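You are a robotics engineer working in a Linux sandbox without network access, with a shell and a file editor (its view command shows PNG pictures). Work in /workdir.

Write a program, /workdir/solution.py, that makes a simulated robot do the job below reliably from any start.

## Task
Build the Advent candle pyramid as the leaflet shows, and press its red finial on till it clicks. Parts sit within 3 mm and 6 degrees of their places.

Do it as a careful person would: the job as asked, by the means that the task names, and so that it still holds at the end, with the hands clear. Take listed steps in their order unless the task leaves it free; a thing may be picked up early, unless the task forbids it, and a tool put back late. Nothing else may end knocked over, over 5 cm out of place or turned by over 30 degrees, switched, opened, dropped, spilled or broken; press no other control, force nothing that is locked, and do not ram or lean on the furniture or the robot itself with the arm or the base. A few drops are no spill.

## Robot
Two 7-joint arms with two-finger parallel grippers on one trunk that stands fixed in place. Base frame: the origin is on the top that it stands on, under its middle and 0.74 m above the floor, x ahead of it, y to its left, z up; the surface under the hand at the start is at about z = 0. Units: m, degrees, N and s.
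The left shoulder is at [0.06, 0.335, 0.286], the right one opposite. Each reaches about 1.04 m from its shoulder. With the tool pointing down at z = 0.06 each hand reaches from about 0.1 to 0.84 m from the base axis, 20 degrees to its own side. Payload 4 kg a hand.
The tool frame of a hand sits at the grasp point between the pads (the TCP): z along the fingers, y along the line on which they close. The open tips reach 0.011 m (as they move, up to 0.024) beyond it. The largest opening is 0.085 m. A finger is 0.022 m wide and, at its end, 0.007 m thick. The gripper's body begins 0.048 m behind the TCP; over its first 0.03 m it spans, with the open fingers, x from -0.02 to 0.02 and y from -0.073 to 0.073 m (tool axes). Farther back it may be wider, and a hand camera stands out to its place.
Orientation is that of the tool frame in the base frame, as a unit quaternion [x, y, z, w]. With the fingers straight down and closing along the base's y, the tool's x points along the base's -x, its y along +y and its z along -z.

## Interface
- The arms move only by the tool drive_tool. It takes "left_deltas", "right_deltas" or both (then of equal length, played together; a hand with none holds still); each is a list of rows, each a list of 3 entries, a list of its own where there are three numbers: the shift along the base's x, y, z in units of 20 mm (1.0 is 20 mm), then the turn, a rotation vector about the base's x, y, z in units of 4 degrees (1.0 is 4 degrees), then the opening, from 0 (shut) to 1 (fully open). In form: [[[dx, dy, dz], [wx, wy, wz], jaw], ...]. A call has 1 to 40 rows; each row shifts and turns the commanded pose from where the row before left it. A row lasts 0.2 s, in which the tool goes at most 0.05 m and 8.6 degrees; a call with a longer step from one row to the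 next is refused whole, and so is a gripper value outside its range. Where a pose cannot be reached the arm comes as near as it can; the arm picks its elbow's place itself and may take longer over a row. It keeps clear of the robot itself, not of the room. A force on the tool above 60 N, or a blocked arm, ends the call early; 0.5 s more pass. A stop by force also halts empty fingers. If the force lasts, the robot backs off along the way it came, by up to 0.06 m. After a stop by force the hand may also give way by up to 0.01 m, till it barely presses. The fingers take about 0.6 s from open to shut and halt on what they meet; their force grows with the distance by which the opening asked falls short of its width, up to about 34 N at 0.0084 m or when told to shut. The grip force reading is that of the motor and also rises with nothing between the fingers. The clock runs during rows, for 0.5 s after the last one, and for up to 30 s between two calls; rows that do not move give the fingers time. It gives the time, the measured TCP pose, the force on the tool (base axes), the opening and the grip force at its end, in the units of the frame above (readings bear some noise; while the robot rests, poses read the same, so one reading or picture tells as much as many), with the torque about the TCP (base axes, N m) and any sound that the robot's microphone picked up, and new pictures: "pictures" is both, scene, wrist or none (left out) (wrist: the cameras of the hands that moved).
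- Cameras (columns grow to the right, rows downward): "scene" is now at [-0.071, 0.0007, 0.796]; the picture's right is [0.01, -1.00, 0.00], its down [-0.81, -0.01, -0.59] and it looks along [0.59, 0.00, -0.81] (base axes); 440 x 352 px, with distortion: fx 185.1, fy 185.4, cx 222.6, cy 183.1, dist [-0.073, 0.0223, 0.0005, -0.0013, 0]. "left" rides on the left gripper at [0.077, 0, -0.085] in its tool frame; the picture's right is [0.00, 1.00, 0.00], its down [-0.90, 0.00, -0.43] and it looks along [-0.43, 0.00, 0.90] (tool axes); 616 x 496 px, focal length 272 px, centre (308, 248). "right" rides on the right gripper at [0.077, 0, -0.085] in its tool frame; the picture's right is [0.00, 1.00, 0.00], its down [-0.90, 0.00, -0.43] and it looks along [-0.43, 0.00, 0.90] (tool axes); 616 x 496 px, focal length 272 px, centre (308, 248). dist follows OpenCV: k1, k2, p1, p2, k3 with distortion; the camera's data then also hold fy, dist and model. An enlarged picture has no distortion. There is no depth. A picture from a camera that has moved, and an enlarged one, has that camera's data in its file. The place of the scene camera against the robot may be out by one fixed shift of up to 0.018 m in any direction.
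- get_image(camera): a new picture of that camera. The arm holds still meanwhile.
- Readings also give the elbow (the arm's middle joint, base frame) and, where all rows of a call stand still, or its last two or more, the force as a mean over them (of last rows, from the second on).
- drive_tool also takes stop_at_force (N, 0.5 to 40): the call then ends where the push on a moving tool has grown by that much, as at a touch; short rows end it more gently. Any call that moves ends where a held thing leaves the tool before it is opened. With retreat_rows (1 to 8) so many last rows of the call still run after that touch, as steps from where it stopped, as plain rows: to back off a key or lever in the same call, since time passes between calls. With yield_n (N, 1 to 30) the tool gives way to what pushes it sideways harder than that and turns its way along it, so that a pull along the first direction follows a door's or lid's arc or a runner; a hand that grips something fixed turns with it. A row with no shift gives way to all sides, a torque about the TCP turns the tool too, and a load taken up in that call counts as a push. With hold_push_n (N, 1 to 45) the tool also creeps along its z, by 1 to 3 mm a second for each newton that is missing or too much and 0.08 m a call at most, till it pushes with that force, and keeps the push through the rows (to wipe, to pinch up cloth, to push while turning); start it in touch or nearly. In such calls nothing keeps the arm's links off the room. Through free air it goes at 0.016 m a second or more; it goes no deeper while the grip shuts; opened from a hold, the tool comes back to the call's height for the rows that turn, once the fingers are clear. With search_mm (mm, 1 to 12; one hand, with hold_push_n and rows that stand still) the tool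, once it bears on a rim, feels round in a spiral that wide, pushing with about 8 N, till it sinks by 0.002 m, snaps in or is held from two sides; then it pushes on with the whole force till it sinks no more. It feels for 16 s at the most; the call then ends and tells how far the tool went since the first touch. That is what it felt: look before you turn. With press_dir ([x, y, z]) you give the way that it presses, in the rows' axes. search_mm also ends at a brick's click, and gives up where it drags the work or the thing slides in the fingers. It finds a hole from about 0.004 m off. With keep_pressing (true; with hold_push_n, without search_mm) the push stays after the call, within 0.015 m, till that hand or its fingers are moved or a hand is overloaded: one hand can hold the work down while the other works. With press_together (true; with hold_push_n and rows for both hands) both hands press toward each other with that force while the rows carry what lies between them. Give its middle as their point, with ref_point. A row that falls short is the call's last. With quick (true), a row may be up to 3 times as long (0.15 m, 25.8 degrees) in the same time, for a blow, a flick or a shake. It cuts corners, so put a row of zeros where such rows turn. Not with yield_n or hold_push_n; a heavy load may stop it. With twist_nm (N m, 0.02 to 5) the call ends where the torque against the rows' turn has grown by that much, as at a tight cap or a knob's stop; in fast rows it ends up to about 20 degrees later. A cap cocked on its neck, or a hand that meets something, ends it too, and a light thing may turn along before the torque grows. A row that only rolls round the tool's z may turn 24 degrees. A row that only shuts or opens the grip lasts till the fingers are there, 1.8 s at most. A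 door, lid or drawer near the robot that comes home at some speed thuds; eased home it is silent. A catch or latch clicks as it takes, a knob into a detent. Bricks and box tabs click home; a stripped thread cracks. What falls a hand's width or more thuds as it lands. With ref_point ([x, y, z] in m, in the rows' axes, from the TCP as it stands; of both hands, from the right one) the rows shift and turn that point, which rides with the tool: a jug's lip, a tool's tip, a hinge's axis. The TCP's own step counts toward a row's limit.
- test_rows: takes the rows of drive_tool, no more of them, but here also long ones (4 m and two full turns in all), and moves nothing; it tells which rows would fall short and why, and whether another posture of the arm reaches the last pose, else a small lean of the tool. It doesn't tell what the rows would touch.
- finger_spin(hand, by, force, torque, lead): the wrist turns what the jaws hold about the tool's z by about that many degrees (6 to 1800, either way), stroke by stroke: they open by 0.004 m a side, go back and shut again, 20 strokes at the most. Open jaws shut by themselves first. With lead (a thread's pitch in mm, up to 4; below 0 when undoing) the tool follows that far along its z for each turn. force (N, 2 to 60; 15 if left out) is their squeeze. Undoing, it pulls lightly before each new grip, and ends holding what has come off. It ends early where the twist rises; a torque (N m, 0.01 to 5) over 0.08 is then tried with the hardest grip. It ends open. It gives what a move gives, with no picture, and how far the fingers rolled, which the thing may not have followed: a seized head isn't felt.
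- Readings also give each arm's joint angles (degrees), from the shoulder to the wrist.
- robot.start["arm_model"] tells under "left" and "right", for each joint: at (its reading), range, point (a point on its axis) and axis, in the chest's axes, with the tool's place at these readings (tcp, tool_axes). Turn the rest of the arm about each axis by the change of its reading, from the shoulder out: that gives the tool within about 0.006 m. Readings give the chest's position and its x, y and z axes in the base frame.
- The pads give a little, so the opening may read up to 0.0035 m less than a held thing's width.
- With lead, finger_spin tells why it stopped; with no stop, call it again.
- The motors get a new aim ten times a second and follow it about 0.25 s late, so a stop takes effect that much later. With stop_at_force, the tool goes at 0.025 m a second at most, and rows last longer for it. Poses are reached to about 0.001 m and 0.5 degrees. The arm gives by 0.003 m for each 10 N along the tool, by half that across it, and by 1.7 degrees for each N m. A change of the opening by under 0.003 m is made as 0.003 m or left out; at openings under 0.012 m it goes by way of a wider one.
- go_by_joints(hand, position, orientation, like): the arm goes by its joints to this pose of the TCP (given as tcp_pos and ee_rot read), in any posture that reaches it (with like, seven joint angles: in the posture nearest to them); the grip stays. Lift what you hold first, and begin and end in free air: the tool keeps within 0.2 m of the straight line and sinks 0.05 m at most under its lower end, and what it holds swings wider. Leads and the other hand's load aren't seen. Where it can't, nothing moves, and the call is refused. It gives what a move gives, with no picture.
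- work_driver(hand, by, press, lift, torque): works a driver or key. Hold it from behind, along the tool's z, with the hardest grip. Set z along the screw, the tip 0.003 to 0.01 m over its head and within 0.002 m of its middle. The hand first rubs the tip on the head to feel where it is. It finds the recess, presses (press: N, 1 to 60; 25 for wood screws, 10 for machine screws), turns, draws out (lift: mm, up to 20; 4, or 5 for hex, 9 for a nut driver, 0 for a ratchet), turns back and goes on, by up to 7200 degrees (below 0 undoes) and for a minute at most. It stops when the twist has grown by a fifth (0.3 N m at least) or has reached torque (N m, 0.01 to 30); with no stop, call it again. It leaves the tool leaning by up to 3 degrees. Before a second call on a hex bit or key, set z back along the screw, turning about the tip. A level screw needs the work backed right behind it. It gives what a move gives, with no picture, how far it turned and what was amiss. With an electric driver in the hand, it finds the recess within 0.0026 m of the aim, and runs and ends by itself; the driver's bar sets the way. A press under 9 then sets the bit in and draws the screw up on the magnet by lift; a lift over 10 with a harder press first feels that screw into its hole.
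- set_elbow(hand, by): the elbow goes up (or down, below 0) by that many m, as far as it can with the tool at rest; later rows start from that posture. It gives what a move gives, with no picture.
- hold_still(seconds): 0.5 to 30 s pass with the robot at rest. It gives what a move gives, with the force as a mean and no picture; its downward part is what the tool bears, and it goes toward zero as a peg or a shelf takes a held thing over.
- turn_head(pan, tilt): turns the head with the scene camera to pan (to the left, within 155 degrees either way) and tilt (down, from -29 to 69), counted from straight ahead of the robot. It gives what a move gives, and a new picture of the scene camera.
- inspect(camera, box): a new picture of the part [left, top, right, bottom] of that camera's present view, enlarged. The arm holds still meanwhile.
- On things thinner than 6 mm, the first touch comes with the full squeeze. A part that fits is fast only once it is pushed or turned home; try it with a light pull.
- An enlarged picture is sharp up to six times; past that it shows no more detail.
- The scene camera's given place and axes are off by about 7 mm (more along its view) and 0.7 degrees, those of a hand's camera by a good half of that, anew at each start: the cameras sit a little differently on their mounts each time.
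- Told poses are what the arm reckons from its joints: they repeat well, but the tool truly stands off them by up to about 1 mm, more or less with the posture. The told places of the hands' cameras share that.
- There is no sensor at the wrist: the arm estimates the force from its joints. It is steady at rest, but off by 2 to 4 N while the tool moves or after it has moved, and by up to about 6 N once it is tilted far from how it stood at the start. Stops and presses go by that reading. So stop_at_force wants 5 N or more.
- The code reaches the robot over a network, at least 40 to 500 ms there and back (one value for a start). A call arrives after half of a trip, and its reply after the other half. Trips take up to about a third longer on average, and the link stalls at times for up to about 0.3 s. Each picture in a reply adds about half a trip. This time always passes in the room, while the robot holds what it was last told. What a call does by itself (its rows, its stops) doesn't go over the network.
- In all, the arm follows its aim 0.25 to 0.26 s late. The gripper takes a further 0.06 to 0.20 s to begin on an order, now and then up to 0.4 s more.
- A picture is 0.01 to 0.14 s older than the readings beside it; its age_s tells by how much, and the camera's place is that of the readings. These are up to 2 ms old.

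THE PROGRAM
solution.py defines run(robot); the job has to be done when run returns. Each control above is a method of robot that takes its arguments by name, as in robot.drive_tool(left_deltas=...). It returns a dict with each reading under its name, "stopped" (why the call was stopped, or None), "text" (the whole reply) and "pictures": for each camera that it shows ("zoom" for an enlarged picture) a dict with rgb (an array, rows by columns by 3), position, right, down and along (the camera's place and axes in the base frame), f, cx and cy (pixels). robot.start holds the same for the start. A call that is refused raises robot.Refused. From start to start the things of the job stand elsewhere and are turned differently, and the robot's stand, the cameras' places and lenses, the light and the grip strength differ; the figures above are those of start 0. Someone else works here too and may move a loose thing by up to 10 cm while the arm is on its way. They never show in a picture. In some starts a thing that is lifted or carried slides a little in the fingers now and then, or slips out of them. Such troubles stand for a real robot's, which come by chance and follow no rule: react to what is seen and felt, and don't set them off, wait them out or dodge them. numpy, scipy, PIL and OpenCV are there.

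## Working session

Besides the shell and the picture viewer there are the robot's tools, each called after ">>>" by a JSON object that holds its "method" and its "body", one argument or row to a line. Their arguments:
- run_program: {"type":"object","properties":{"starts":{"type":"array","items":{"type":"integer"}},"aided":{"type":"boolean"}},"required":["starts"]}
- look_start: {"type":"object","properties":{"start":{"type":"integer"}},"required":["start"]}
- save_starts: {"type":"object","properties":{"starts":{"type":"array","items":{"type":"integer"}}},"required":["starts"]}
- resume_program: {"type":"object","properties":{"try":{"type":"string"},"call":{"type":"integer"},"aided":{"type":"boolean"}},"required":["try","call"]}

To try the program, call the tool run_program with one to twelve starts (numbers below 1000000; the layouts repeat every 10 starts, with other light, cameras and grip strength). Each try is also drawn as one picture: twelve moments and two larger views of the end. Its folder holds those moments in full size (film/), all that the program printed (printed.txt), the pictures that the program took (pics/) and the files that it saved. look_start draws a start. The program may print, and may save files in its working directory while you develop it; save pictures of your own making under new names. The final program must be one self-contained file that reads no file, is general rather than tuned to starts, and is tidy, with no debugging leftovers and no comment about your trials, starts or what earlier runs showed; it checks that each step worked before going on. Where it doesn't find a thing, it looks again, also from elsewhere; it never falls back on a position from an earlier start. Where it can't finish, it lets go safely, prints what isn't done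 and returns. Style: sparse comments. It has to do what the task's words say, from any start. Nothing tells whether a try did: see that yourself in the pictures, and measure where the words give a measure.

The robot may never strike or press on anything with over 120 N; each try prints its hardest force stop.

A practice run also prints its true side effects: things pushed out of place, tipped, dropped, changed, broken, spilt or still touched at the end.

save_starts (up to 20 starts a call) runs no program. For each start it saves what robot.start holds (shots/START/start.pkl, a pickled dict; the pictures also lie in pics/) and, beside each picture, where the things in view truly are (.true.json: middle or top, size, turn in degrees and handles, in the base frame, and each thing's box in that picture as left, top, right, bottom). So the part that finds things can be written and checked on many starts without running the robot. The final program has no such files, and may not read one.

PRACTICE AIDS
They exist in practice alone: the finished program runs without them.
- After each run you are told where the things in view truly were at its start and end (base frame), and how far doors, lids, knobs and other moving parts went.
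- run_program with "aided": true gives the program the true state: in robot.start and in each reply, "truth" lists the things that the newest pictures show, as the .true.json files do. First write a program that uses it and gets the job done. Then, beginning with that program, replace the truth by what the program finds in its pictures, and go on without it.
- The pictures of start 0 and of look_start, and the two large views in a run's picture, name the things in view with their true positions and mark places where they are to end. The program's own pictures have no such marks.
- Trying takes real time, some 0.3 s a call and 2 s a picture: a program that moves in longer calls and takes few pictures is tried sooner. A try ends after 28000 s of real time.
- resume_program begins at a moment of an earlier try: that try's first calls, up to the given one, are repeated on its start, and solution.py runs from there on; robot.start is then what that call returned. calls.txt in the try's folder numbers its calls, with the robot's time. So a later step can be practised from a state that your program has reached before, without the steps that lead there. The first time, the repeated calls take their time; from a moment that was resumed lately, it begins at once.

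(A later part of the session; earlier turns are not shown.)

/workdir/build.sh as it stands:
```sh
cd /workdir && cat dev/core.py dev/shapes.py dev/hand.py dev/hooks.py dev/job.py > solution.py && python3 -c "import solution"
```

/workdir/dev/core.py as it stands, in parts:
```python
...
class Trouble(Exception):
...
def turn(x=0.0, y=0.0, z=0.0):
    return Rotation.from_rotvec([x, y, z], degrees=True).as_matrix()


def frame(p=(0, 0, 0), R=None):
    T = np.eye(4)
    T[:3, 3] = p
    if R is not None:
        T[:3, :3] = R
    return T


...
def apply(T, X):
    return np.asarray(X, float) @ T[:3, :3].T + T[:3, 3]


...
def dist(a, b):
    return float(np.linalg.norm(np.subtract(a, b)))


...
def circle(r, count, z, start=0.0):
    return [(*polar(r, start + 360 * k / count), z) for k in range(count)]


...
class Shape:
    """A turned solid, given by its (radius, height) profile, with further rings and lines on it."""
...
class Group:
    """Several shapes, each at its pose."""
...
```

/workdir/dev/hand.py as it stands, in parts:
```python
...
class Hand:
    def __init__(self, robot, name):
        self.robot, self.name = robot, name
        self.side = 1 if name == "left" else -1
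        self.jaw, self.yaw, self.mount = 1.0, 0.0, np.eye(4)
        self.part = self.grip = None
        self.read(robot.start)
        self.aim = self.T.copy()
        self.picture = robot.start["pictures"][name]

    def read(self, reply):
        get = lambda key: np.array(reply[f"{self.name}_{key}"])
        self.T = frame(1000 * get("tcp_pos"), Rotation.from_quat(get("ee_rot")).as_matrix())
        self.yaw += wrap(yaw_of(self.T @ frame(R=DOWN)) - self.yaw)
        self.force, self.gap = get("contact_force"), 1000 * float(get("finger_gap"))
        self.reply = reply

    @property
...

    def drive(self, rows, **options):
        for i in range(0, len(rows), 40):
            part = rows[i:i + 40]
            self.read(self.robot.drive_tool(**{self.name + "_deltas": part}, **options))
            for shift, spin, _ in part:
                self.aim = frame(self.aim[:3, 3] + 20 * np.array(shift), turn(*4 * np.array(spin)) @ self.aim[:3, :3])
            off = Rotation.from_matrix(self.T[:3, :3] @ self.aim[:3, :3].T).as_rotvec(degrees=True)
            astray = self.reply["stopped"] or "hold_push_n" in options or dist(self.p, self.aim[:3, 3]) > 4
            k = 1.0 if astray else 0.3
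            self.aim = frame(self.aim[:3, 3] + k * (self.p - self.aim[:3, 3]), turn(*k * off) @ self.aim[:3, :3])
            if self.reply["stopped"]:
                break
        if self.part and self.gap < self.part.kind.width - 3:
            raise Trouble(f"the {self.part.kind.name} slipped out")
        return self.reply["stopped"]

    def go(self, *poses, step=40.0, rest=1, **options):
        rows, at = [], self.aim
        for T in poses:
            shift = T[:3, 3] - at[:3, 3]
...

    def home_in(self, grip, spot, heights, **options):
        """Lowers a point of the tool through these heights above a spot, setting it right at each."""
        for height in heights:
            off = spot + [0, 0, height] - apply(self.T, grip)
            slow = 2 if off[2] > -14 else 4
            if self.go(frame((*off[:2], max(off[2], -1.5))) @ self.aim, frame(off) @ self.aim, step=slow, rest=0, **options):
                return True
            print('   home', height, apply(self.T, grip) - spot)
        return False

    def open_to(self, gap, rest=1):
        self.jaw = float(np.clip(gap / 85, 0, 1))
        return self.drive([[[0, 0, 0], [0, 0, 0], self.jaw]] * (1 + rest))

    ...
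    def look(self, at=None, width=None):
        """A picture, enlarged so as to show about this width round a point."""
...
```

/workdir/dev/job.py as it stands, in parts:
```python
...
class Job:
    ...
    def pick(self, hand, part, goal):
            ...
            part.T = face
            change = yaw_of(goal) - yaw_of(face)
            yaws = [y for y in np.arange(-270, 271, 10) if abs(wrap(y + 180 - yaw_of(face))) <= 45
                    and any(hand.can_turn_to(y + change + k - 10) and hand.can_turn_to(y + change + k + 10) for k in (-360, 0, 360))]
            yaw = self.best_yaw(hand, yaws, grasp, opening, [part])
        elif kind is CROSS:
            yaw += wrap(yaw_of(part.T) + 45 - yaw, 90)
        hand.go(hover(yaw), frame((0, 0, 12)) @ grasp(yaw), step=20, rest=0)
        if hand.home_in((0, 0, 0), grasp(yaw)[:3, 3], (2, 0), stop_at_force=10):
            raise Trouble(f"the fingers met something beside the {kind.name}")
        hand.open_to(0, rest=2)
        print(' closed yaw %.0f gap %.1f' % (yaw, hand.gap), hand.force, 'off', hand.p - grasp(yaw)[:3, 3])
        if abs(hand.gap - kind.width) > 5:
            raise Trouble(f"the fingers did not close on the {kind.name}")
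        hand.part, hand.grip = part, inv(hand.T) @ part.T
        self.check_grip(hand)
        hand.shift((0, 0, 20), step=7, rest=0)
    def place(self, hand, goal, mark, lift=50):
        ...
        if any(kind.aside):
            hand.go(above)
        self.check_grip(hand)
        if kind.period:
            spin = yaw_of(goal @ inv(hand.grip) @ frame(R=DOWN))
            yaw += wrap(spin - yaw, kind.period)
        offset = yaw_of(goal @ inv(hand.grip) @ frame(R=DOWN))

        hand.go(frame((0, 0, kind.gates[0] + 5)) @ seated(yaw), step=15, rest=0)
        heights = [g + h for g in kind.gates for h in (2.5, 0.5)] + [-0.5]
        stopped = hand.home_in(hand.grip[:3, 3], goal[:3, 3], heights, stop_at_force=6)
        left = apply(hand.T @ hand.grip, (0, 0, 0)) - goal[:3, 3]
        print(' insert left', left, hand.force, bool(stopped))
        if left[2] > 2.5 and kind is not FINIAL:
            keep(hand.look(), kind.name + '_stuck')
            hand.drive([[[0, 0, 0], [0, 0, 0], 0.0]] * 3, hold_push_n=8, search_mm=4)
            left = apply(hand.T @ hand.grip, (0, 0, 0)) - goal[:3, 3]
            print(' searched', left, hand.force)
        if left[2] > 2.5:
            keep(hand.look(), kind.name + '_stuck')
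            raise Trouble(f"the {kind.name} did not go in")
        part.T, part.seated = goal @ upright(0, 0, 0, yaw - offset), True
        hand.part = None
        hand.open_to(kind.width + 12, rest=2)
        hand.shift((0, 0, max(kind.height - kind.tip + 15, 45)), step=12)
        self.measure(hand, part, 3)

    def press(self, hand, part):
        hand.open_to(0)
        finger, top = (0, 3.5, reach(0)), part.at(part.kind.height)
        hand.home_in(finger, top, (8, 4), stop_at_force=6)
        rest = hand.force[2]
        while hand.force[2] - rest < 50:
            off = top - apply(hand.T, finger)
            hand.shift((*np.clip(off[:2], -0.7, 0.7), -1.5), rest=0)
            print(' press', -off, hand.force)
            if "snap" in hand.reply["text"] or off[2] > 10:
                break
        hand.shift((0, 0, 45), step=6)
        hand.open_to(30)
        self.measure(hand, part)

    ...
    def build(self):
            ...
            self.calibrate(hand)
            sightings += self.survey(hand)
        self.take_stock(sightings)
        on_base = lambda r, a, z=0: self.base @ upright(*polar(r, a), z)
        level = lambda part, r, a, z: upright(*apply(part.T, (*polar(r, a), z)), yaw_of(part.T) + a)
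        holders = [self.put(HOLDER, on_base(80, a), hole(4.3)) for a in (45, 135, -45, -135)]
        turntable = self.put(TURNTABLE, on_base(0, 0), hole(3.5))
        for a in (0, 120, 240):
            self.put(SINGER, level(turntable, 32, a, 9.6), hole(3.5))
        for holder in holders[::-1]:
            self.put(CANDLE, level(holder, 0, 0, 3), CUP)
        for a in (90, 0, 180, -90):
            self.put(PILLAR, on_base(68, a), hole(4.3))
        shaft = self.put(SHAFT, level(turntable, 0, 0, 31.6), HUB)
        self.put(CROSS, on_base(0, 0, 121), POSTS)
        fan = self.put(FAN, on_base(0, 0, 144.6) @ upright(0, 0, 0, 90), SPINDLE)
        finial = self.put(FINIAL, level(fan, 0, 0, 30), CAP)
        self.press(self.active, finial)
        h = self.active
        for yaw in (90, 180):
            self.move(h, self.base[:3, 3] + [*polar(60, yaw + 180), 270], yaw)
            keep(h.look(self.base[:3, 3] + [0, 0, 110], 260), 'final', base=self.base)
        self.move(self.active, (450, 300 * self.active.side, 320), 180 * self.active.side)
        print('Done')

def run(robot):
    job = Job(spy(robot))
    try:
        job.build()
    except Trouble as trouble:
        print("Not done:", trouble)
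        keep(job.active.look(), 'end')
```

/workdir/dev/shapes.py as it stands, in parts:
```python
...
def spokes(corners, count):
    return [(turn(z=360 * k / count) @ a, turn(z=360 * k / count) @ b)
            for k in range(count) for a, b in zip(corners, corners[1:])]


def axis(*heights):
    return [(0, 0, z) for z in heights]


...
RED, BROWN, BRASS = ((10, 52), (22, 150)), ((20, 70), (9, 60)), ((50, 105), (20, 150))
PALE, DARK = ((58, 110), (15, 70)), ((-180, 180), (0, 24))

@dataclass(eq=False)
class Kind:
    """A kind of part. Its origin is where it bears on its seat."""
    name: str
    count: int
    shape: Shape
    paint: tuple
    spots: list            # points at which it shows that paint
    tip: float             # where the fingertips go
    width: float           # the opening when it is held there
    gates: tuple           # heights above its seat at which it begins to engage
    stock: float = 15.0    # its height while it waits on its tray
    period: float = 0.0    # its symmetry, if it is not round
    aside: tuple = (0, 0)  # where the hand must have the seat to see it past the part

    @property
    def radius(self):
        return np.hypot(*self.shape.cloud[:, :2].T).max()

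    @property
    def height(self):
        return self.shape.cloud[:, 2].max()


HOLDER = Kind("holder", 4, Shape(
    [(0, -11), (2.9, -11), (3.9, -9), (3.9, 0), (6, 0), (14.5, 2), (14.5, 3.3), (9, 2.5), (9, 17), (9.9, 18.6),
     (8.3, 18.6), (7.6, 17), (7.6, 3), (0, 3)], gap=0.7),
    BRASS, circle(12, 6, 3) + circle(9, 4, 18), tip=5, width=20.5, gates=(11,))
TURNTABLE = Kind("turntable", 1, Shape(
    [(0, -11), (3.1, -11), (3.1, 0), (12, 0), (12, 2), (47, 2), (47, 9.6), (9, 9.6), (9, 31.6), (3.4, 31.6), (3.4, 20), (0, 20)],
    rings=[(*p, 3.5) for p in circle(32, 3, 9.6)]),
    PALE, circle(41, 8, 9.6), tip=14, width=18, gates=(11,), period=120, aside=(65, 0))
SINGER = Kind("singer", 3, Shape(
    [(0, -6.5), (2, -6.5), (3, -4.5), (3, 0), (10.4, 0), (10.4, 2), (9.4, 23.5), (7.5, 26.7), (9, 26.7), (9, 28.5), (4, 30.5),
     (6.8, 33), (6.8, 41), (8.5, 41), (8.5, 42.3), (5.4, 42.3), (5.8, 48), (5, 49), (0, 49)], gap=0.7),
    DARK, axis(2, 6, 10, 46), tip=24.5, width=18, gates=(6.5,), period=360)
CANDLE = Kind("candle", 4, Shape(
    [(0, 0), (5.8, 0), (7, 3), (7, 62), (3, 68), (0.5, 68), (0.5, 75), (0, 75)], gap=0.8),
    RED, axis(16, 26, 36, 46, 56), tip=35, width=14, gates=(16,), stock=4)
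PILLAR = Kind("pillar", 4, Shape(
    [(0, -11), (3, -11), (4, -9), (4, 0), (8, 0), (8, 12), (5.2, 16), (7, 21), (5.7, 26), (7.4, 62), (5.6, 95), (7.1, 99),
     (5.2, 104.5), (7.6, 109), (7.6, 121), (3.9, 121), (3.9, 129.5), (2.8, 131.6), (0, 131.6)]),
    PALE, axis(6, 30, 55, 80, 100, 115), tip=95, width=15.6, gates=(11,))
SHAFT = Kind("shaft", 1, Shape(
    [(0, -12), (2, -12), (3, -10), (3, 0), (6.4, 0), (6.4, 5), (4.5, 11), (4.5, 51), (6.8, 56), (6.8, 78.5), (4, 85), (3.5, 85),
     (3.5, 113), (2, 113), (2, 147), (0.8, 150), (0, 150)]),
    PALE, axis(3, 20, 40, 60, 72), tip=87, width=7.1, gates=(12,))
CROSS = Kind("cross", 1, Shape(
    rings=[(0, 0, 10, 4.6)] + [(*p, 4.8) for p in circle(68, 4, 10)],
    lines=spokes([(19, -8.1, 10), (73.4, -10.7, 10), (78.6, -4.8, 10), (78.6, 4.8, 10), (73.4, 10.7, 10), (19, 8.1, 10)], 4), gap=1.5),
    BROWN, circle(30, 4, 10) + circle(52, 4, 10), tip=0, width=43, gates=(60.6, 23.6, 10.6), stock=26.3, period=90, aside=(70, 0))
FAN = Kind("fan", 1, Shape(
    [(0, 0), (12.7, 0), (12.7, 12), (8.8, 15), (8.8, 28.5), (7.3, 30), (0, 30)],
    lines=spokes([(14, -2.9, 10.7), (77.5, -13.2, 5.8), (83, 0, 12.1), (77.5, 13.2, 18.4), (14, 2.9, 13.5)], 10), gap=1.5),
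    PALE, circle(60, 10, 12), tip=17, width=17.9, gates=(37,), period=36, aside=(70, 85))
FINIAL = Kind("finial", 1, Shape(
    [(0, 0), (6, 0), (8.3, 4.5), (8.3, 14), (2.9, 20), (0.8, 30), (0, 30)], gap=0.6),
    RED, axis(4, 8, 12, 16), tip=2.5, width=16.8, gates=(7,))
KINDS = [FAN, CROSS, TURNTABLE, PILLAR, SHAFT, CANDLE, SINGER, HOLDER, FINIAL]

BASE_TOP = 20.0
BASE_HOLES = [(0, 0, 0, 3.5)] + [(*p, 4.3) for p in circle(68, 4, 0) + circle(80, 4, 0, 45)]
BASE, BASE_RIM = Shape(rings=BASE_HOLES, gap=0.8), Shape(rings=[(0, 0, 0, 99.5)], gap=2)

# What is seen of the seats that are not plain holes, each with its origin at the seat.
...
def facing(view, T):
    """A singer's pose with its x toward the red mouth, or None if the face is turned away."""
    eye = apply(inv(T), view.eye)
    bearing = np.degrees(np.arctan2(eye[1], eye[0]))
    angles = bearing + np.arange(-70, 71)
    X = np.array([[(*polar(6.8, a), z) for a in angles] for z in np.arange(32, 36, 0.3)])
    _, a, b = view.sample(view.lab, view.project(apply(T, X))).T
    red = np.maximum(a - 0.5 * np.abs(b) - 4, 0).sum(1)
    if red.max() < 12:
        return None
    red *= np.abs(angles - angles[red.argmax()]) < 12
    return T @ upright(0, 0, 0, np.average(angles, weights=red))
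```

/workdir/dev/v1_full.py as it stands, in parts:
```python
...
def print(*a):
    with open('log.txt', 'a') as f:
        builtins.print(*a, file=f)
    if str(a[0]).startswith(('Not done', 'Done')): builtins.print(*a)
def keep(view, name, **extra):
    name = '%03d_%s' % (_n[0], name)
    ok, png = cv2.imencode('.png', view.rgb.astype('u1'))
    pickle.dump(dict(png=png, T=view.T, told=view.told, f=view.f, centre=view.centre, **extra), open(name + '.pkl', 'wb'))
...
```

View /workdir/v/sv.png

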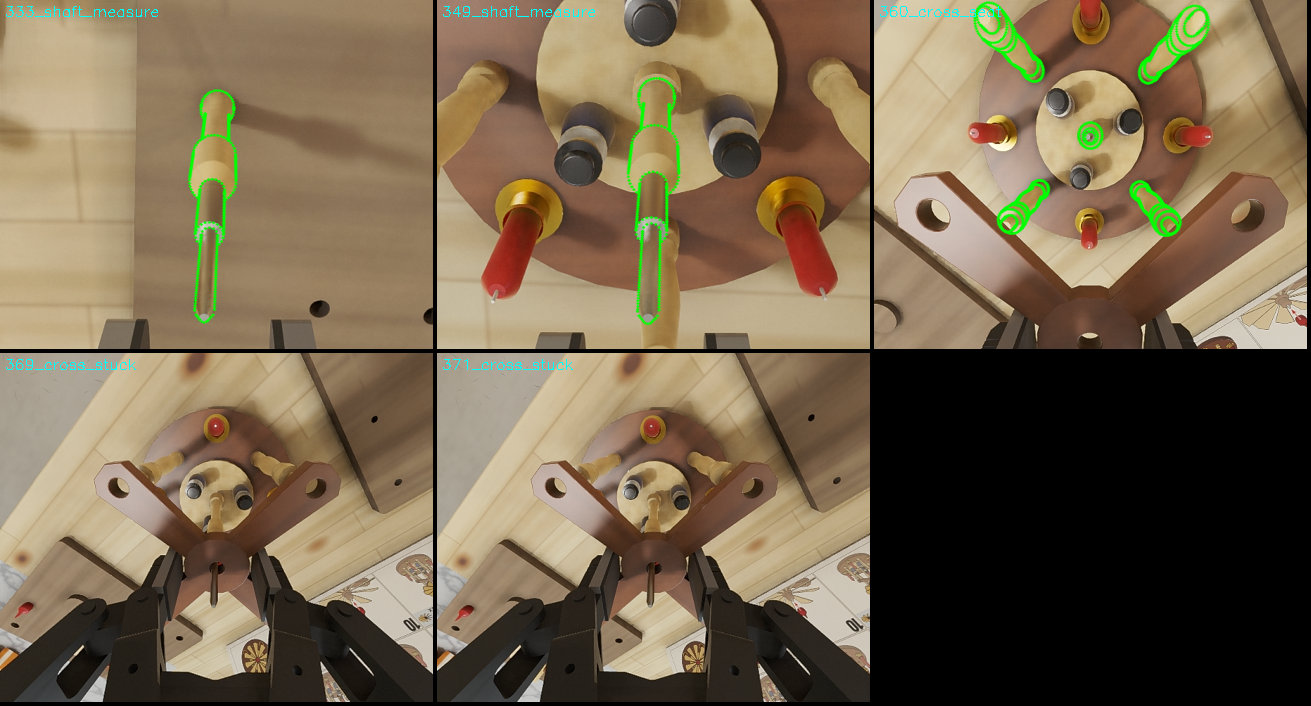

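```bash
cd /workdir && python3 - <<'EOF'
import re
p='dev/shapes.py'; s=open(p).read()
a=s.index('HOLDER = Kind('); b=s.index('@dataclass(eq=False)\nclass Part')
s=s[:a]+'''HOLDER = Kind("holder", 4, Shape(
    [(0, -11), (2.9, -11), (3.9, -9), (3.9, 0), (6, 0), (14.6, 2), (14.6, 3.4), (9, 2.5), (9, 17), (9.9, 18.6),
     (8.3, 18.6), (7.6, 17), (7.6, 4), (0, 4)], gap=0.7),
    BRASS, circle(12, 6, 3) + circle(9, 4, 18), tip=5, width=20.5, gates=(11,))
TURNTABLE = Kind("turntable", 1, Shape(
    [(0, -11), (3.1, -11), (3.1, 0), (12, 0), (12, 2), (46.8, 2), (46.8, 11), (9, 11), (9, 31), (3.3, 31),
     (3.3, 18), (0, 18)], rings=[(*p, 3.5) for p in circle(32, 3, 11)]),
    PALE, circle(41, 8, 11), tip=14, width=18, gates=(11,), period=120, aside=(65, 0))
SINGER = Kind("singer", 3, Shape(
    [(0, -6.5), (2, -6.5), (3, -4.5), (3, 0), (10.4, 0), (10.4, 2), (9.4, 22.5), (7.5, 25.7), (9, 25.7), (9, 27.5),
     (4, 29.5), (6.8, 32), (6.8, 39.8), (8.6, 39.8), (8.6, 41), (5.4, 41), (5.8, 47), (5, 48), (0, 48)], gap=0.7),
    DARK, axis(2, 6, 10, 45), tip=23.5, width=18, gates=(6.5,), period=360)
CANDLE = Kind("candle", 4, Shape(
    [(0, 0), (5.8, 0), (7, 3), (7, 62), (3, 68), (0.5, 68), (0.5, 75), (0, 75)], gap=0.8),
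    RED, axis(16, 26, 36, 46, 56), tip=35, width=14, gates=(15,), stock=4)
PILLAR = Kind("pillar", 4, Shape(
    [(0, -11), (3, -11), (4, -9), (4, 0), (8, 0), (8, 11), (5.2, 15), (7, 20), (5.7, 25), (7.4, 61), (5.6, 94),
     (7.1, 98), (5.2, 103.5), (7.8, 108), (7.8, 120), (3.9, 120), (3.9, 129), (2.8, 131), (0, 131)]),
    PALE, axis(6, 30, 55, 80, 100, 115), tip=94, width=15.6, gates=(11,))
SHAFT = Kind("shaft", 1, Shape(
    [(0, -12), (2, -12), (3, -10), (3, 0), (6.4, 0), (6.4, 4), (4.5, 10), (4.5, 50), (6.8, 55), (6.8, 77.5),
     (4, 84), (3.5, 84), (3.5, 111.7), (2, 111.7), (2, 145.5), (0.8, 148.5), (0, 148.5)]),
    PALE, axis(3, 20, 40, 60, 72), tip=86, width=7.1, gates=(12,))
CROSS = Kind("cross", 1, Shape(
    rings=[(0, 0, 10, 4.6)] + [(*p, 4.8) for p in circle(68, 4, 10)],
    lines=spokes([(19, -8.1, 10), (73.4, -10.7, 10), (78.6, -4.8, 10), (78.6, 4.8, 10), (73.4, 10.7, 10),
                  (19, 8.1, 10)], 4), gap=1.5),
    BROWN, circle(30, 4, 10) + circle(52, 4, 10), tip=0, width=43, gates=(59.5, 22.7, 11), stock=26, period=90,
    aside=(70, 0))
FAN = Kind("fan", 1, Shape(
    [(0, 0), (12.7, 0), (12.7, 9.7), (8.8, 12.7), (8.8, 26), (7.3, 27.5), (0, 27.5)],
    lines=spokes([(14, -2.9, 8.4), (77.5, -13.2, 3.5), (83, 0, 9.8), (77.5, 13.2, 16.1), (14, 2.9, 11.2)], 10),
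    gap=1.5),
    PALE, circle(60, 10, 10), tip=15, width=17.9, gates=(37,), period=36, aside=(70, 85))
FINIAL = Kind("finial", 1, Shape(
    [(0, 0), (6, 0), (8.3, 3.5), (8.3, 12.7), (2.9, 18.7), (0.8, 28.7), (0, 28.7)], gap=0.6),
    RED, axis(4, 7, 11, 15), tip=2, width=16.8, gates=(9,))
KINDS = [FAN, CROSS, TURNTABLE, PILLAR, SHAFT, CANDLE, SINGER, HOLDER, FINIAL]

BASE_TOP = 20.0
BASE_HOLES = [(0, 0, 0, 3.5)] + [(*p, 4.3) for p in circle(68, 4, 0) + circle(80, 4, 0, 45)]
BASE, BASE_RIM = Shape(rings=BASE_HOLES, gap=0.8), Shape(rings=[(0, 0, 0, 99.5)], gap=2)

# What is seen of the seats that are not plain holes, each with its origin at the seat.
CUP = Shape(HOLDER.shape.profile[4:] - [0, 4], gap=0.6)
HUB = Shape([(0, -20), (9, -20), (9, 0), (3.3, 0), (3.3, -13), (0, -13)], gap=0.6)
POSTS = Group([(PILLAR.shape, frame(p)) for p in circle(68, 4, -120)] + [(SHAFT.shape, frame((0, 0, -89)))])
SPINDLE = Shape([(0, -12), (3.5, -12), (3.5, 0), (2, 0), (2, 33.8), (0.8, 36.8), (0, 36.8)], gap=0.5)
CAP = Shape([(0, -14), (8.8, -14), (8.8, -1.5), (7.3, 0), (2, 0), (2, 6.3), (0.8, 9.3), (0, 9.3)], gap=0.5)


'''+s[b:]
s=s.replace('stock: float = 15.0','stock: float = 16.0').replace('np.arange(32, 36, 0.3)','np.arange(31, 35, 0.3)')
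open(p,'w').write(s)

p='dev/hand.py'; s=open(p).read()
a=s.index('    def drive('); b=s.index('    def go(')
s=s[:a]+'''    def drive(self, rows, **options):
        """Plays rows, and keeps track of the pose that the arm was last told to hold."""
        for first in range(0, len(rows), 40):
            batch, aims = rows[first:first + 40], [self.aim]
            self.read(self.robot.drive_tool(**{self.name + "_deltas": batch}, **options))
            for shift, spin, _ in np.repeat(np.array(batch, object), 20, 0):
                aims.append(frame(aims[-1][:3, 3] + shift, turn(*np.divide(spin, 5)) @ aims[-1][:3, :3]))
            stopped = self.reply["stopped"]
            aim = min(aims, key=lambda T: dist(T[:3, 3], self.p)) if stopped else aims[-1]
            off = Rotation.from_matrix(self.T[:3, :3] @ aim[:3, :3].T).as_rotvec(degrees=True)
            k = 1.0 if dist(self.p, aim[:3, 3]) > 5 or np.linalg.norm(off) > 3 else 0.08
            self.aim = frame(aim[:3, 3] + k * (self.p - aim[:3, 3]), turn(*k * off) @ aim[:3, :3])
            if stopped:
                break
        if self.part and self.gap < self.part.kind.width - 3:
            raise Trouble(f"the {self.part.kind.name} slipped out")
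        return stopped

'''+s[b:]
a=s.index('    def home_in('); b=s.index('    def open_to(')
s=s[:a]+'''    def bring(self, point, spot, step=3.0, **options):
        """Shifts the tool so that a point that rides with it comes to a spot."""
        return self.go(frame(spot - self.T[:3, :3] @ point, self.aim[:3, :3]), step=step, rest=0, **options)

'''+s[b:]
s=s.replace("        self.reply = reply\n","        self.clicked = self.clicked or \"snap\" in reply[\"text\"]\n        self.reply = reply\n")
s=s.replace("        self.part = self.grip = None\n","        self.part, self.grip, self.clicked = None, None, False\n")
open(p,'w').write(s)

p='dev/job.py'; s=open(p).read()
s=s.replace('''        if hand.home_in((0, 0, 0), grasp(yaw)[:3, 3], (2, 0), stop_at_force=10):''','''        if hand.go(grasp(yaw), step=4, rest=0, stop_at_force=10):''')
a=s.index("        hand.go(frame((0, 0, kind.gates[0] + 5))"); b=s.index("        part.T, part.seated = goal")
s=s[:a]+'''        hand.go(frame((0, 0, kind.gates[0] + 5)) @ seated(yaw), step=15, rest=0)
        self.insert(hand, goal[:3, 3])
'''+s[b:]
s=s.replace('''    def press(self, hand, part):''','''    def insert(self, hand, seat):
        """Lowers the held part onto its seat. Where it catches, it is lifted and tried a little to the side."""
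        kind, foot = hand.part.kind, hand.grip[:3, 3]
        height = lambda: apply(hand.T, foot)[2] - seat[2]
        for gate, end in zip(kind.gates, [g + 2.5 for g in kind.gates[1:]] + [-1.5]):
            for aside in [(0, 0, 0)] + circle(1.2, 6, 0):
                hand.bring(foot, seat + aside + [0, 0, gate + 2.5])
                before = apply(hand.T, foot) - seat
                stopped = hand.bring(foot, seat + aside + [0, 0, end], stop_at_force=12)
                print(' insert gate', gate, before, '->', apply(hand.T, foot) - seat, hand.force, bool(stopped))
                if not stopped or height() < (6 if kind is FINIAL else 2.5):
                    break
                keep(hand.look(), kind.name + '_stuck')
                hand.shift((0, 0, gate + 2.5 - height()), step=4, rest=0)
            else:
                raise Trouble(f"the {kind.name} did not go in")

    def press(self, hand, part):''')
a=s.index("        hand.home_in(finger"); b=s.index("        hand.shift((0, 0, 45), step=6)")
s=s[:a]+'''        hand.bring(finger, top + [0, 0, 12], step=10)
        hand.bring(finger, top + [0, 0, 7])
        rest = hand.force[2]
        while not hand.clicked and hand.force[2] - rest < 50 and apply(hand.T, finger)[2] > top[2] - 8:
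            hand.shift((0, 0, -1.5), rest=0)
            print(' press', apply(hand.T, finger) - top, hand.force)
        print(' clicked', hand.clicked, list(hand.reply))
'''+s[b:]
s=s.replace("level(turntable, 32, a, 9.6)","level(turntable, 32, a, 11)").replace("level(holder, 0, 0, 3)","level(holder, 0, 0, 4)").replace("level(turntable, 0, 0, 31.6)","level(turntable, 0, 0, 31)").replace("on_base(0, 0, 121)","on_base(0, 0, 120)").replace("on_base(0, 0, 144.6)","on_base(0, 0, 142.7)").replace("level(fan, 0, 0, 30)","level(fan, 0, 0, 27.5)")
s=s.replace('''        keep(job.active.look(), 'end')''','''        h = job.active
        keep(h.look(), 'end', tool=h.T, grip=h.grip, gap=h.gap)''')
open(p,'w').write(s)
EOF
sh build.sh && echo ok; nproc; free -g
```

```text
ok
2
               total        used        free      shared  buff/cache   available
Mem:               3           0           3           0           0           3
Swap:              0           0           0
```

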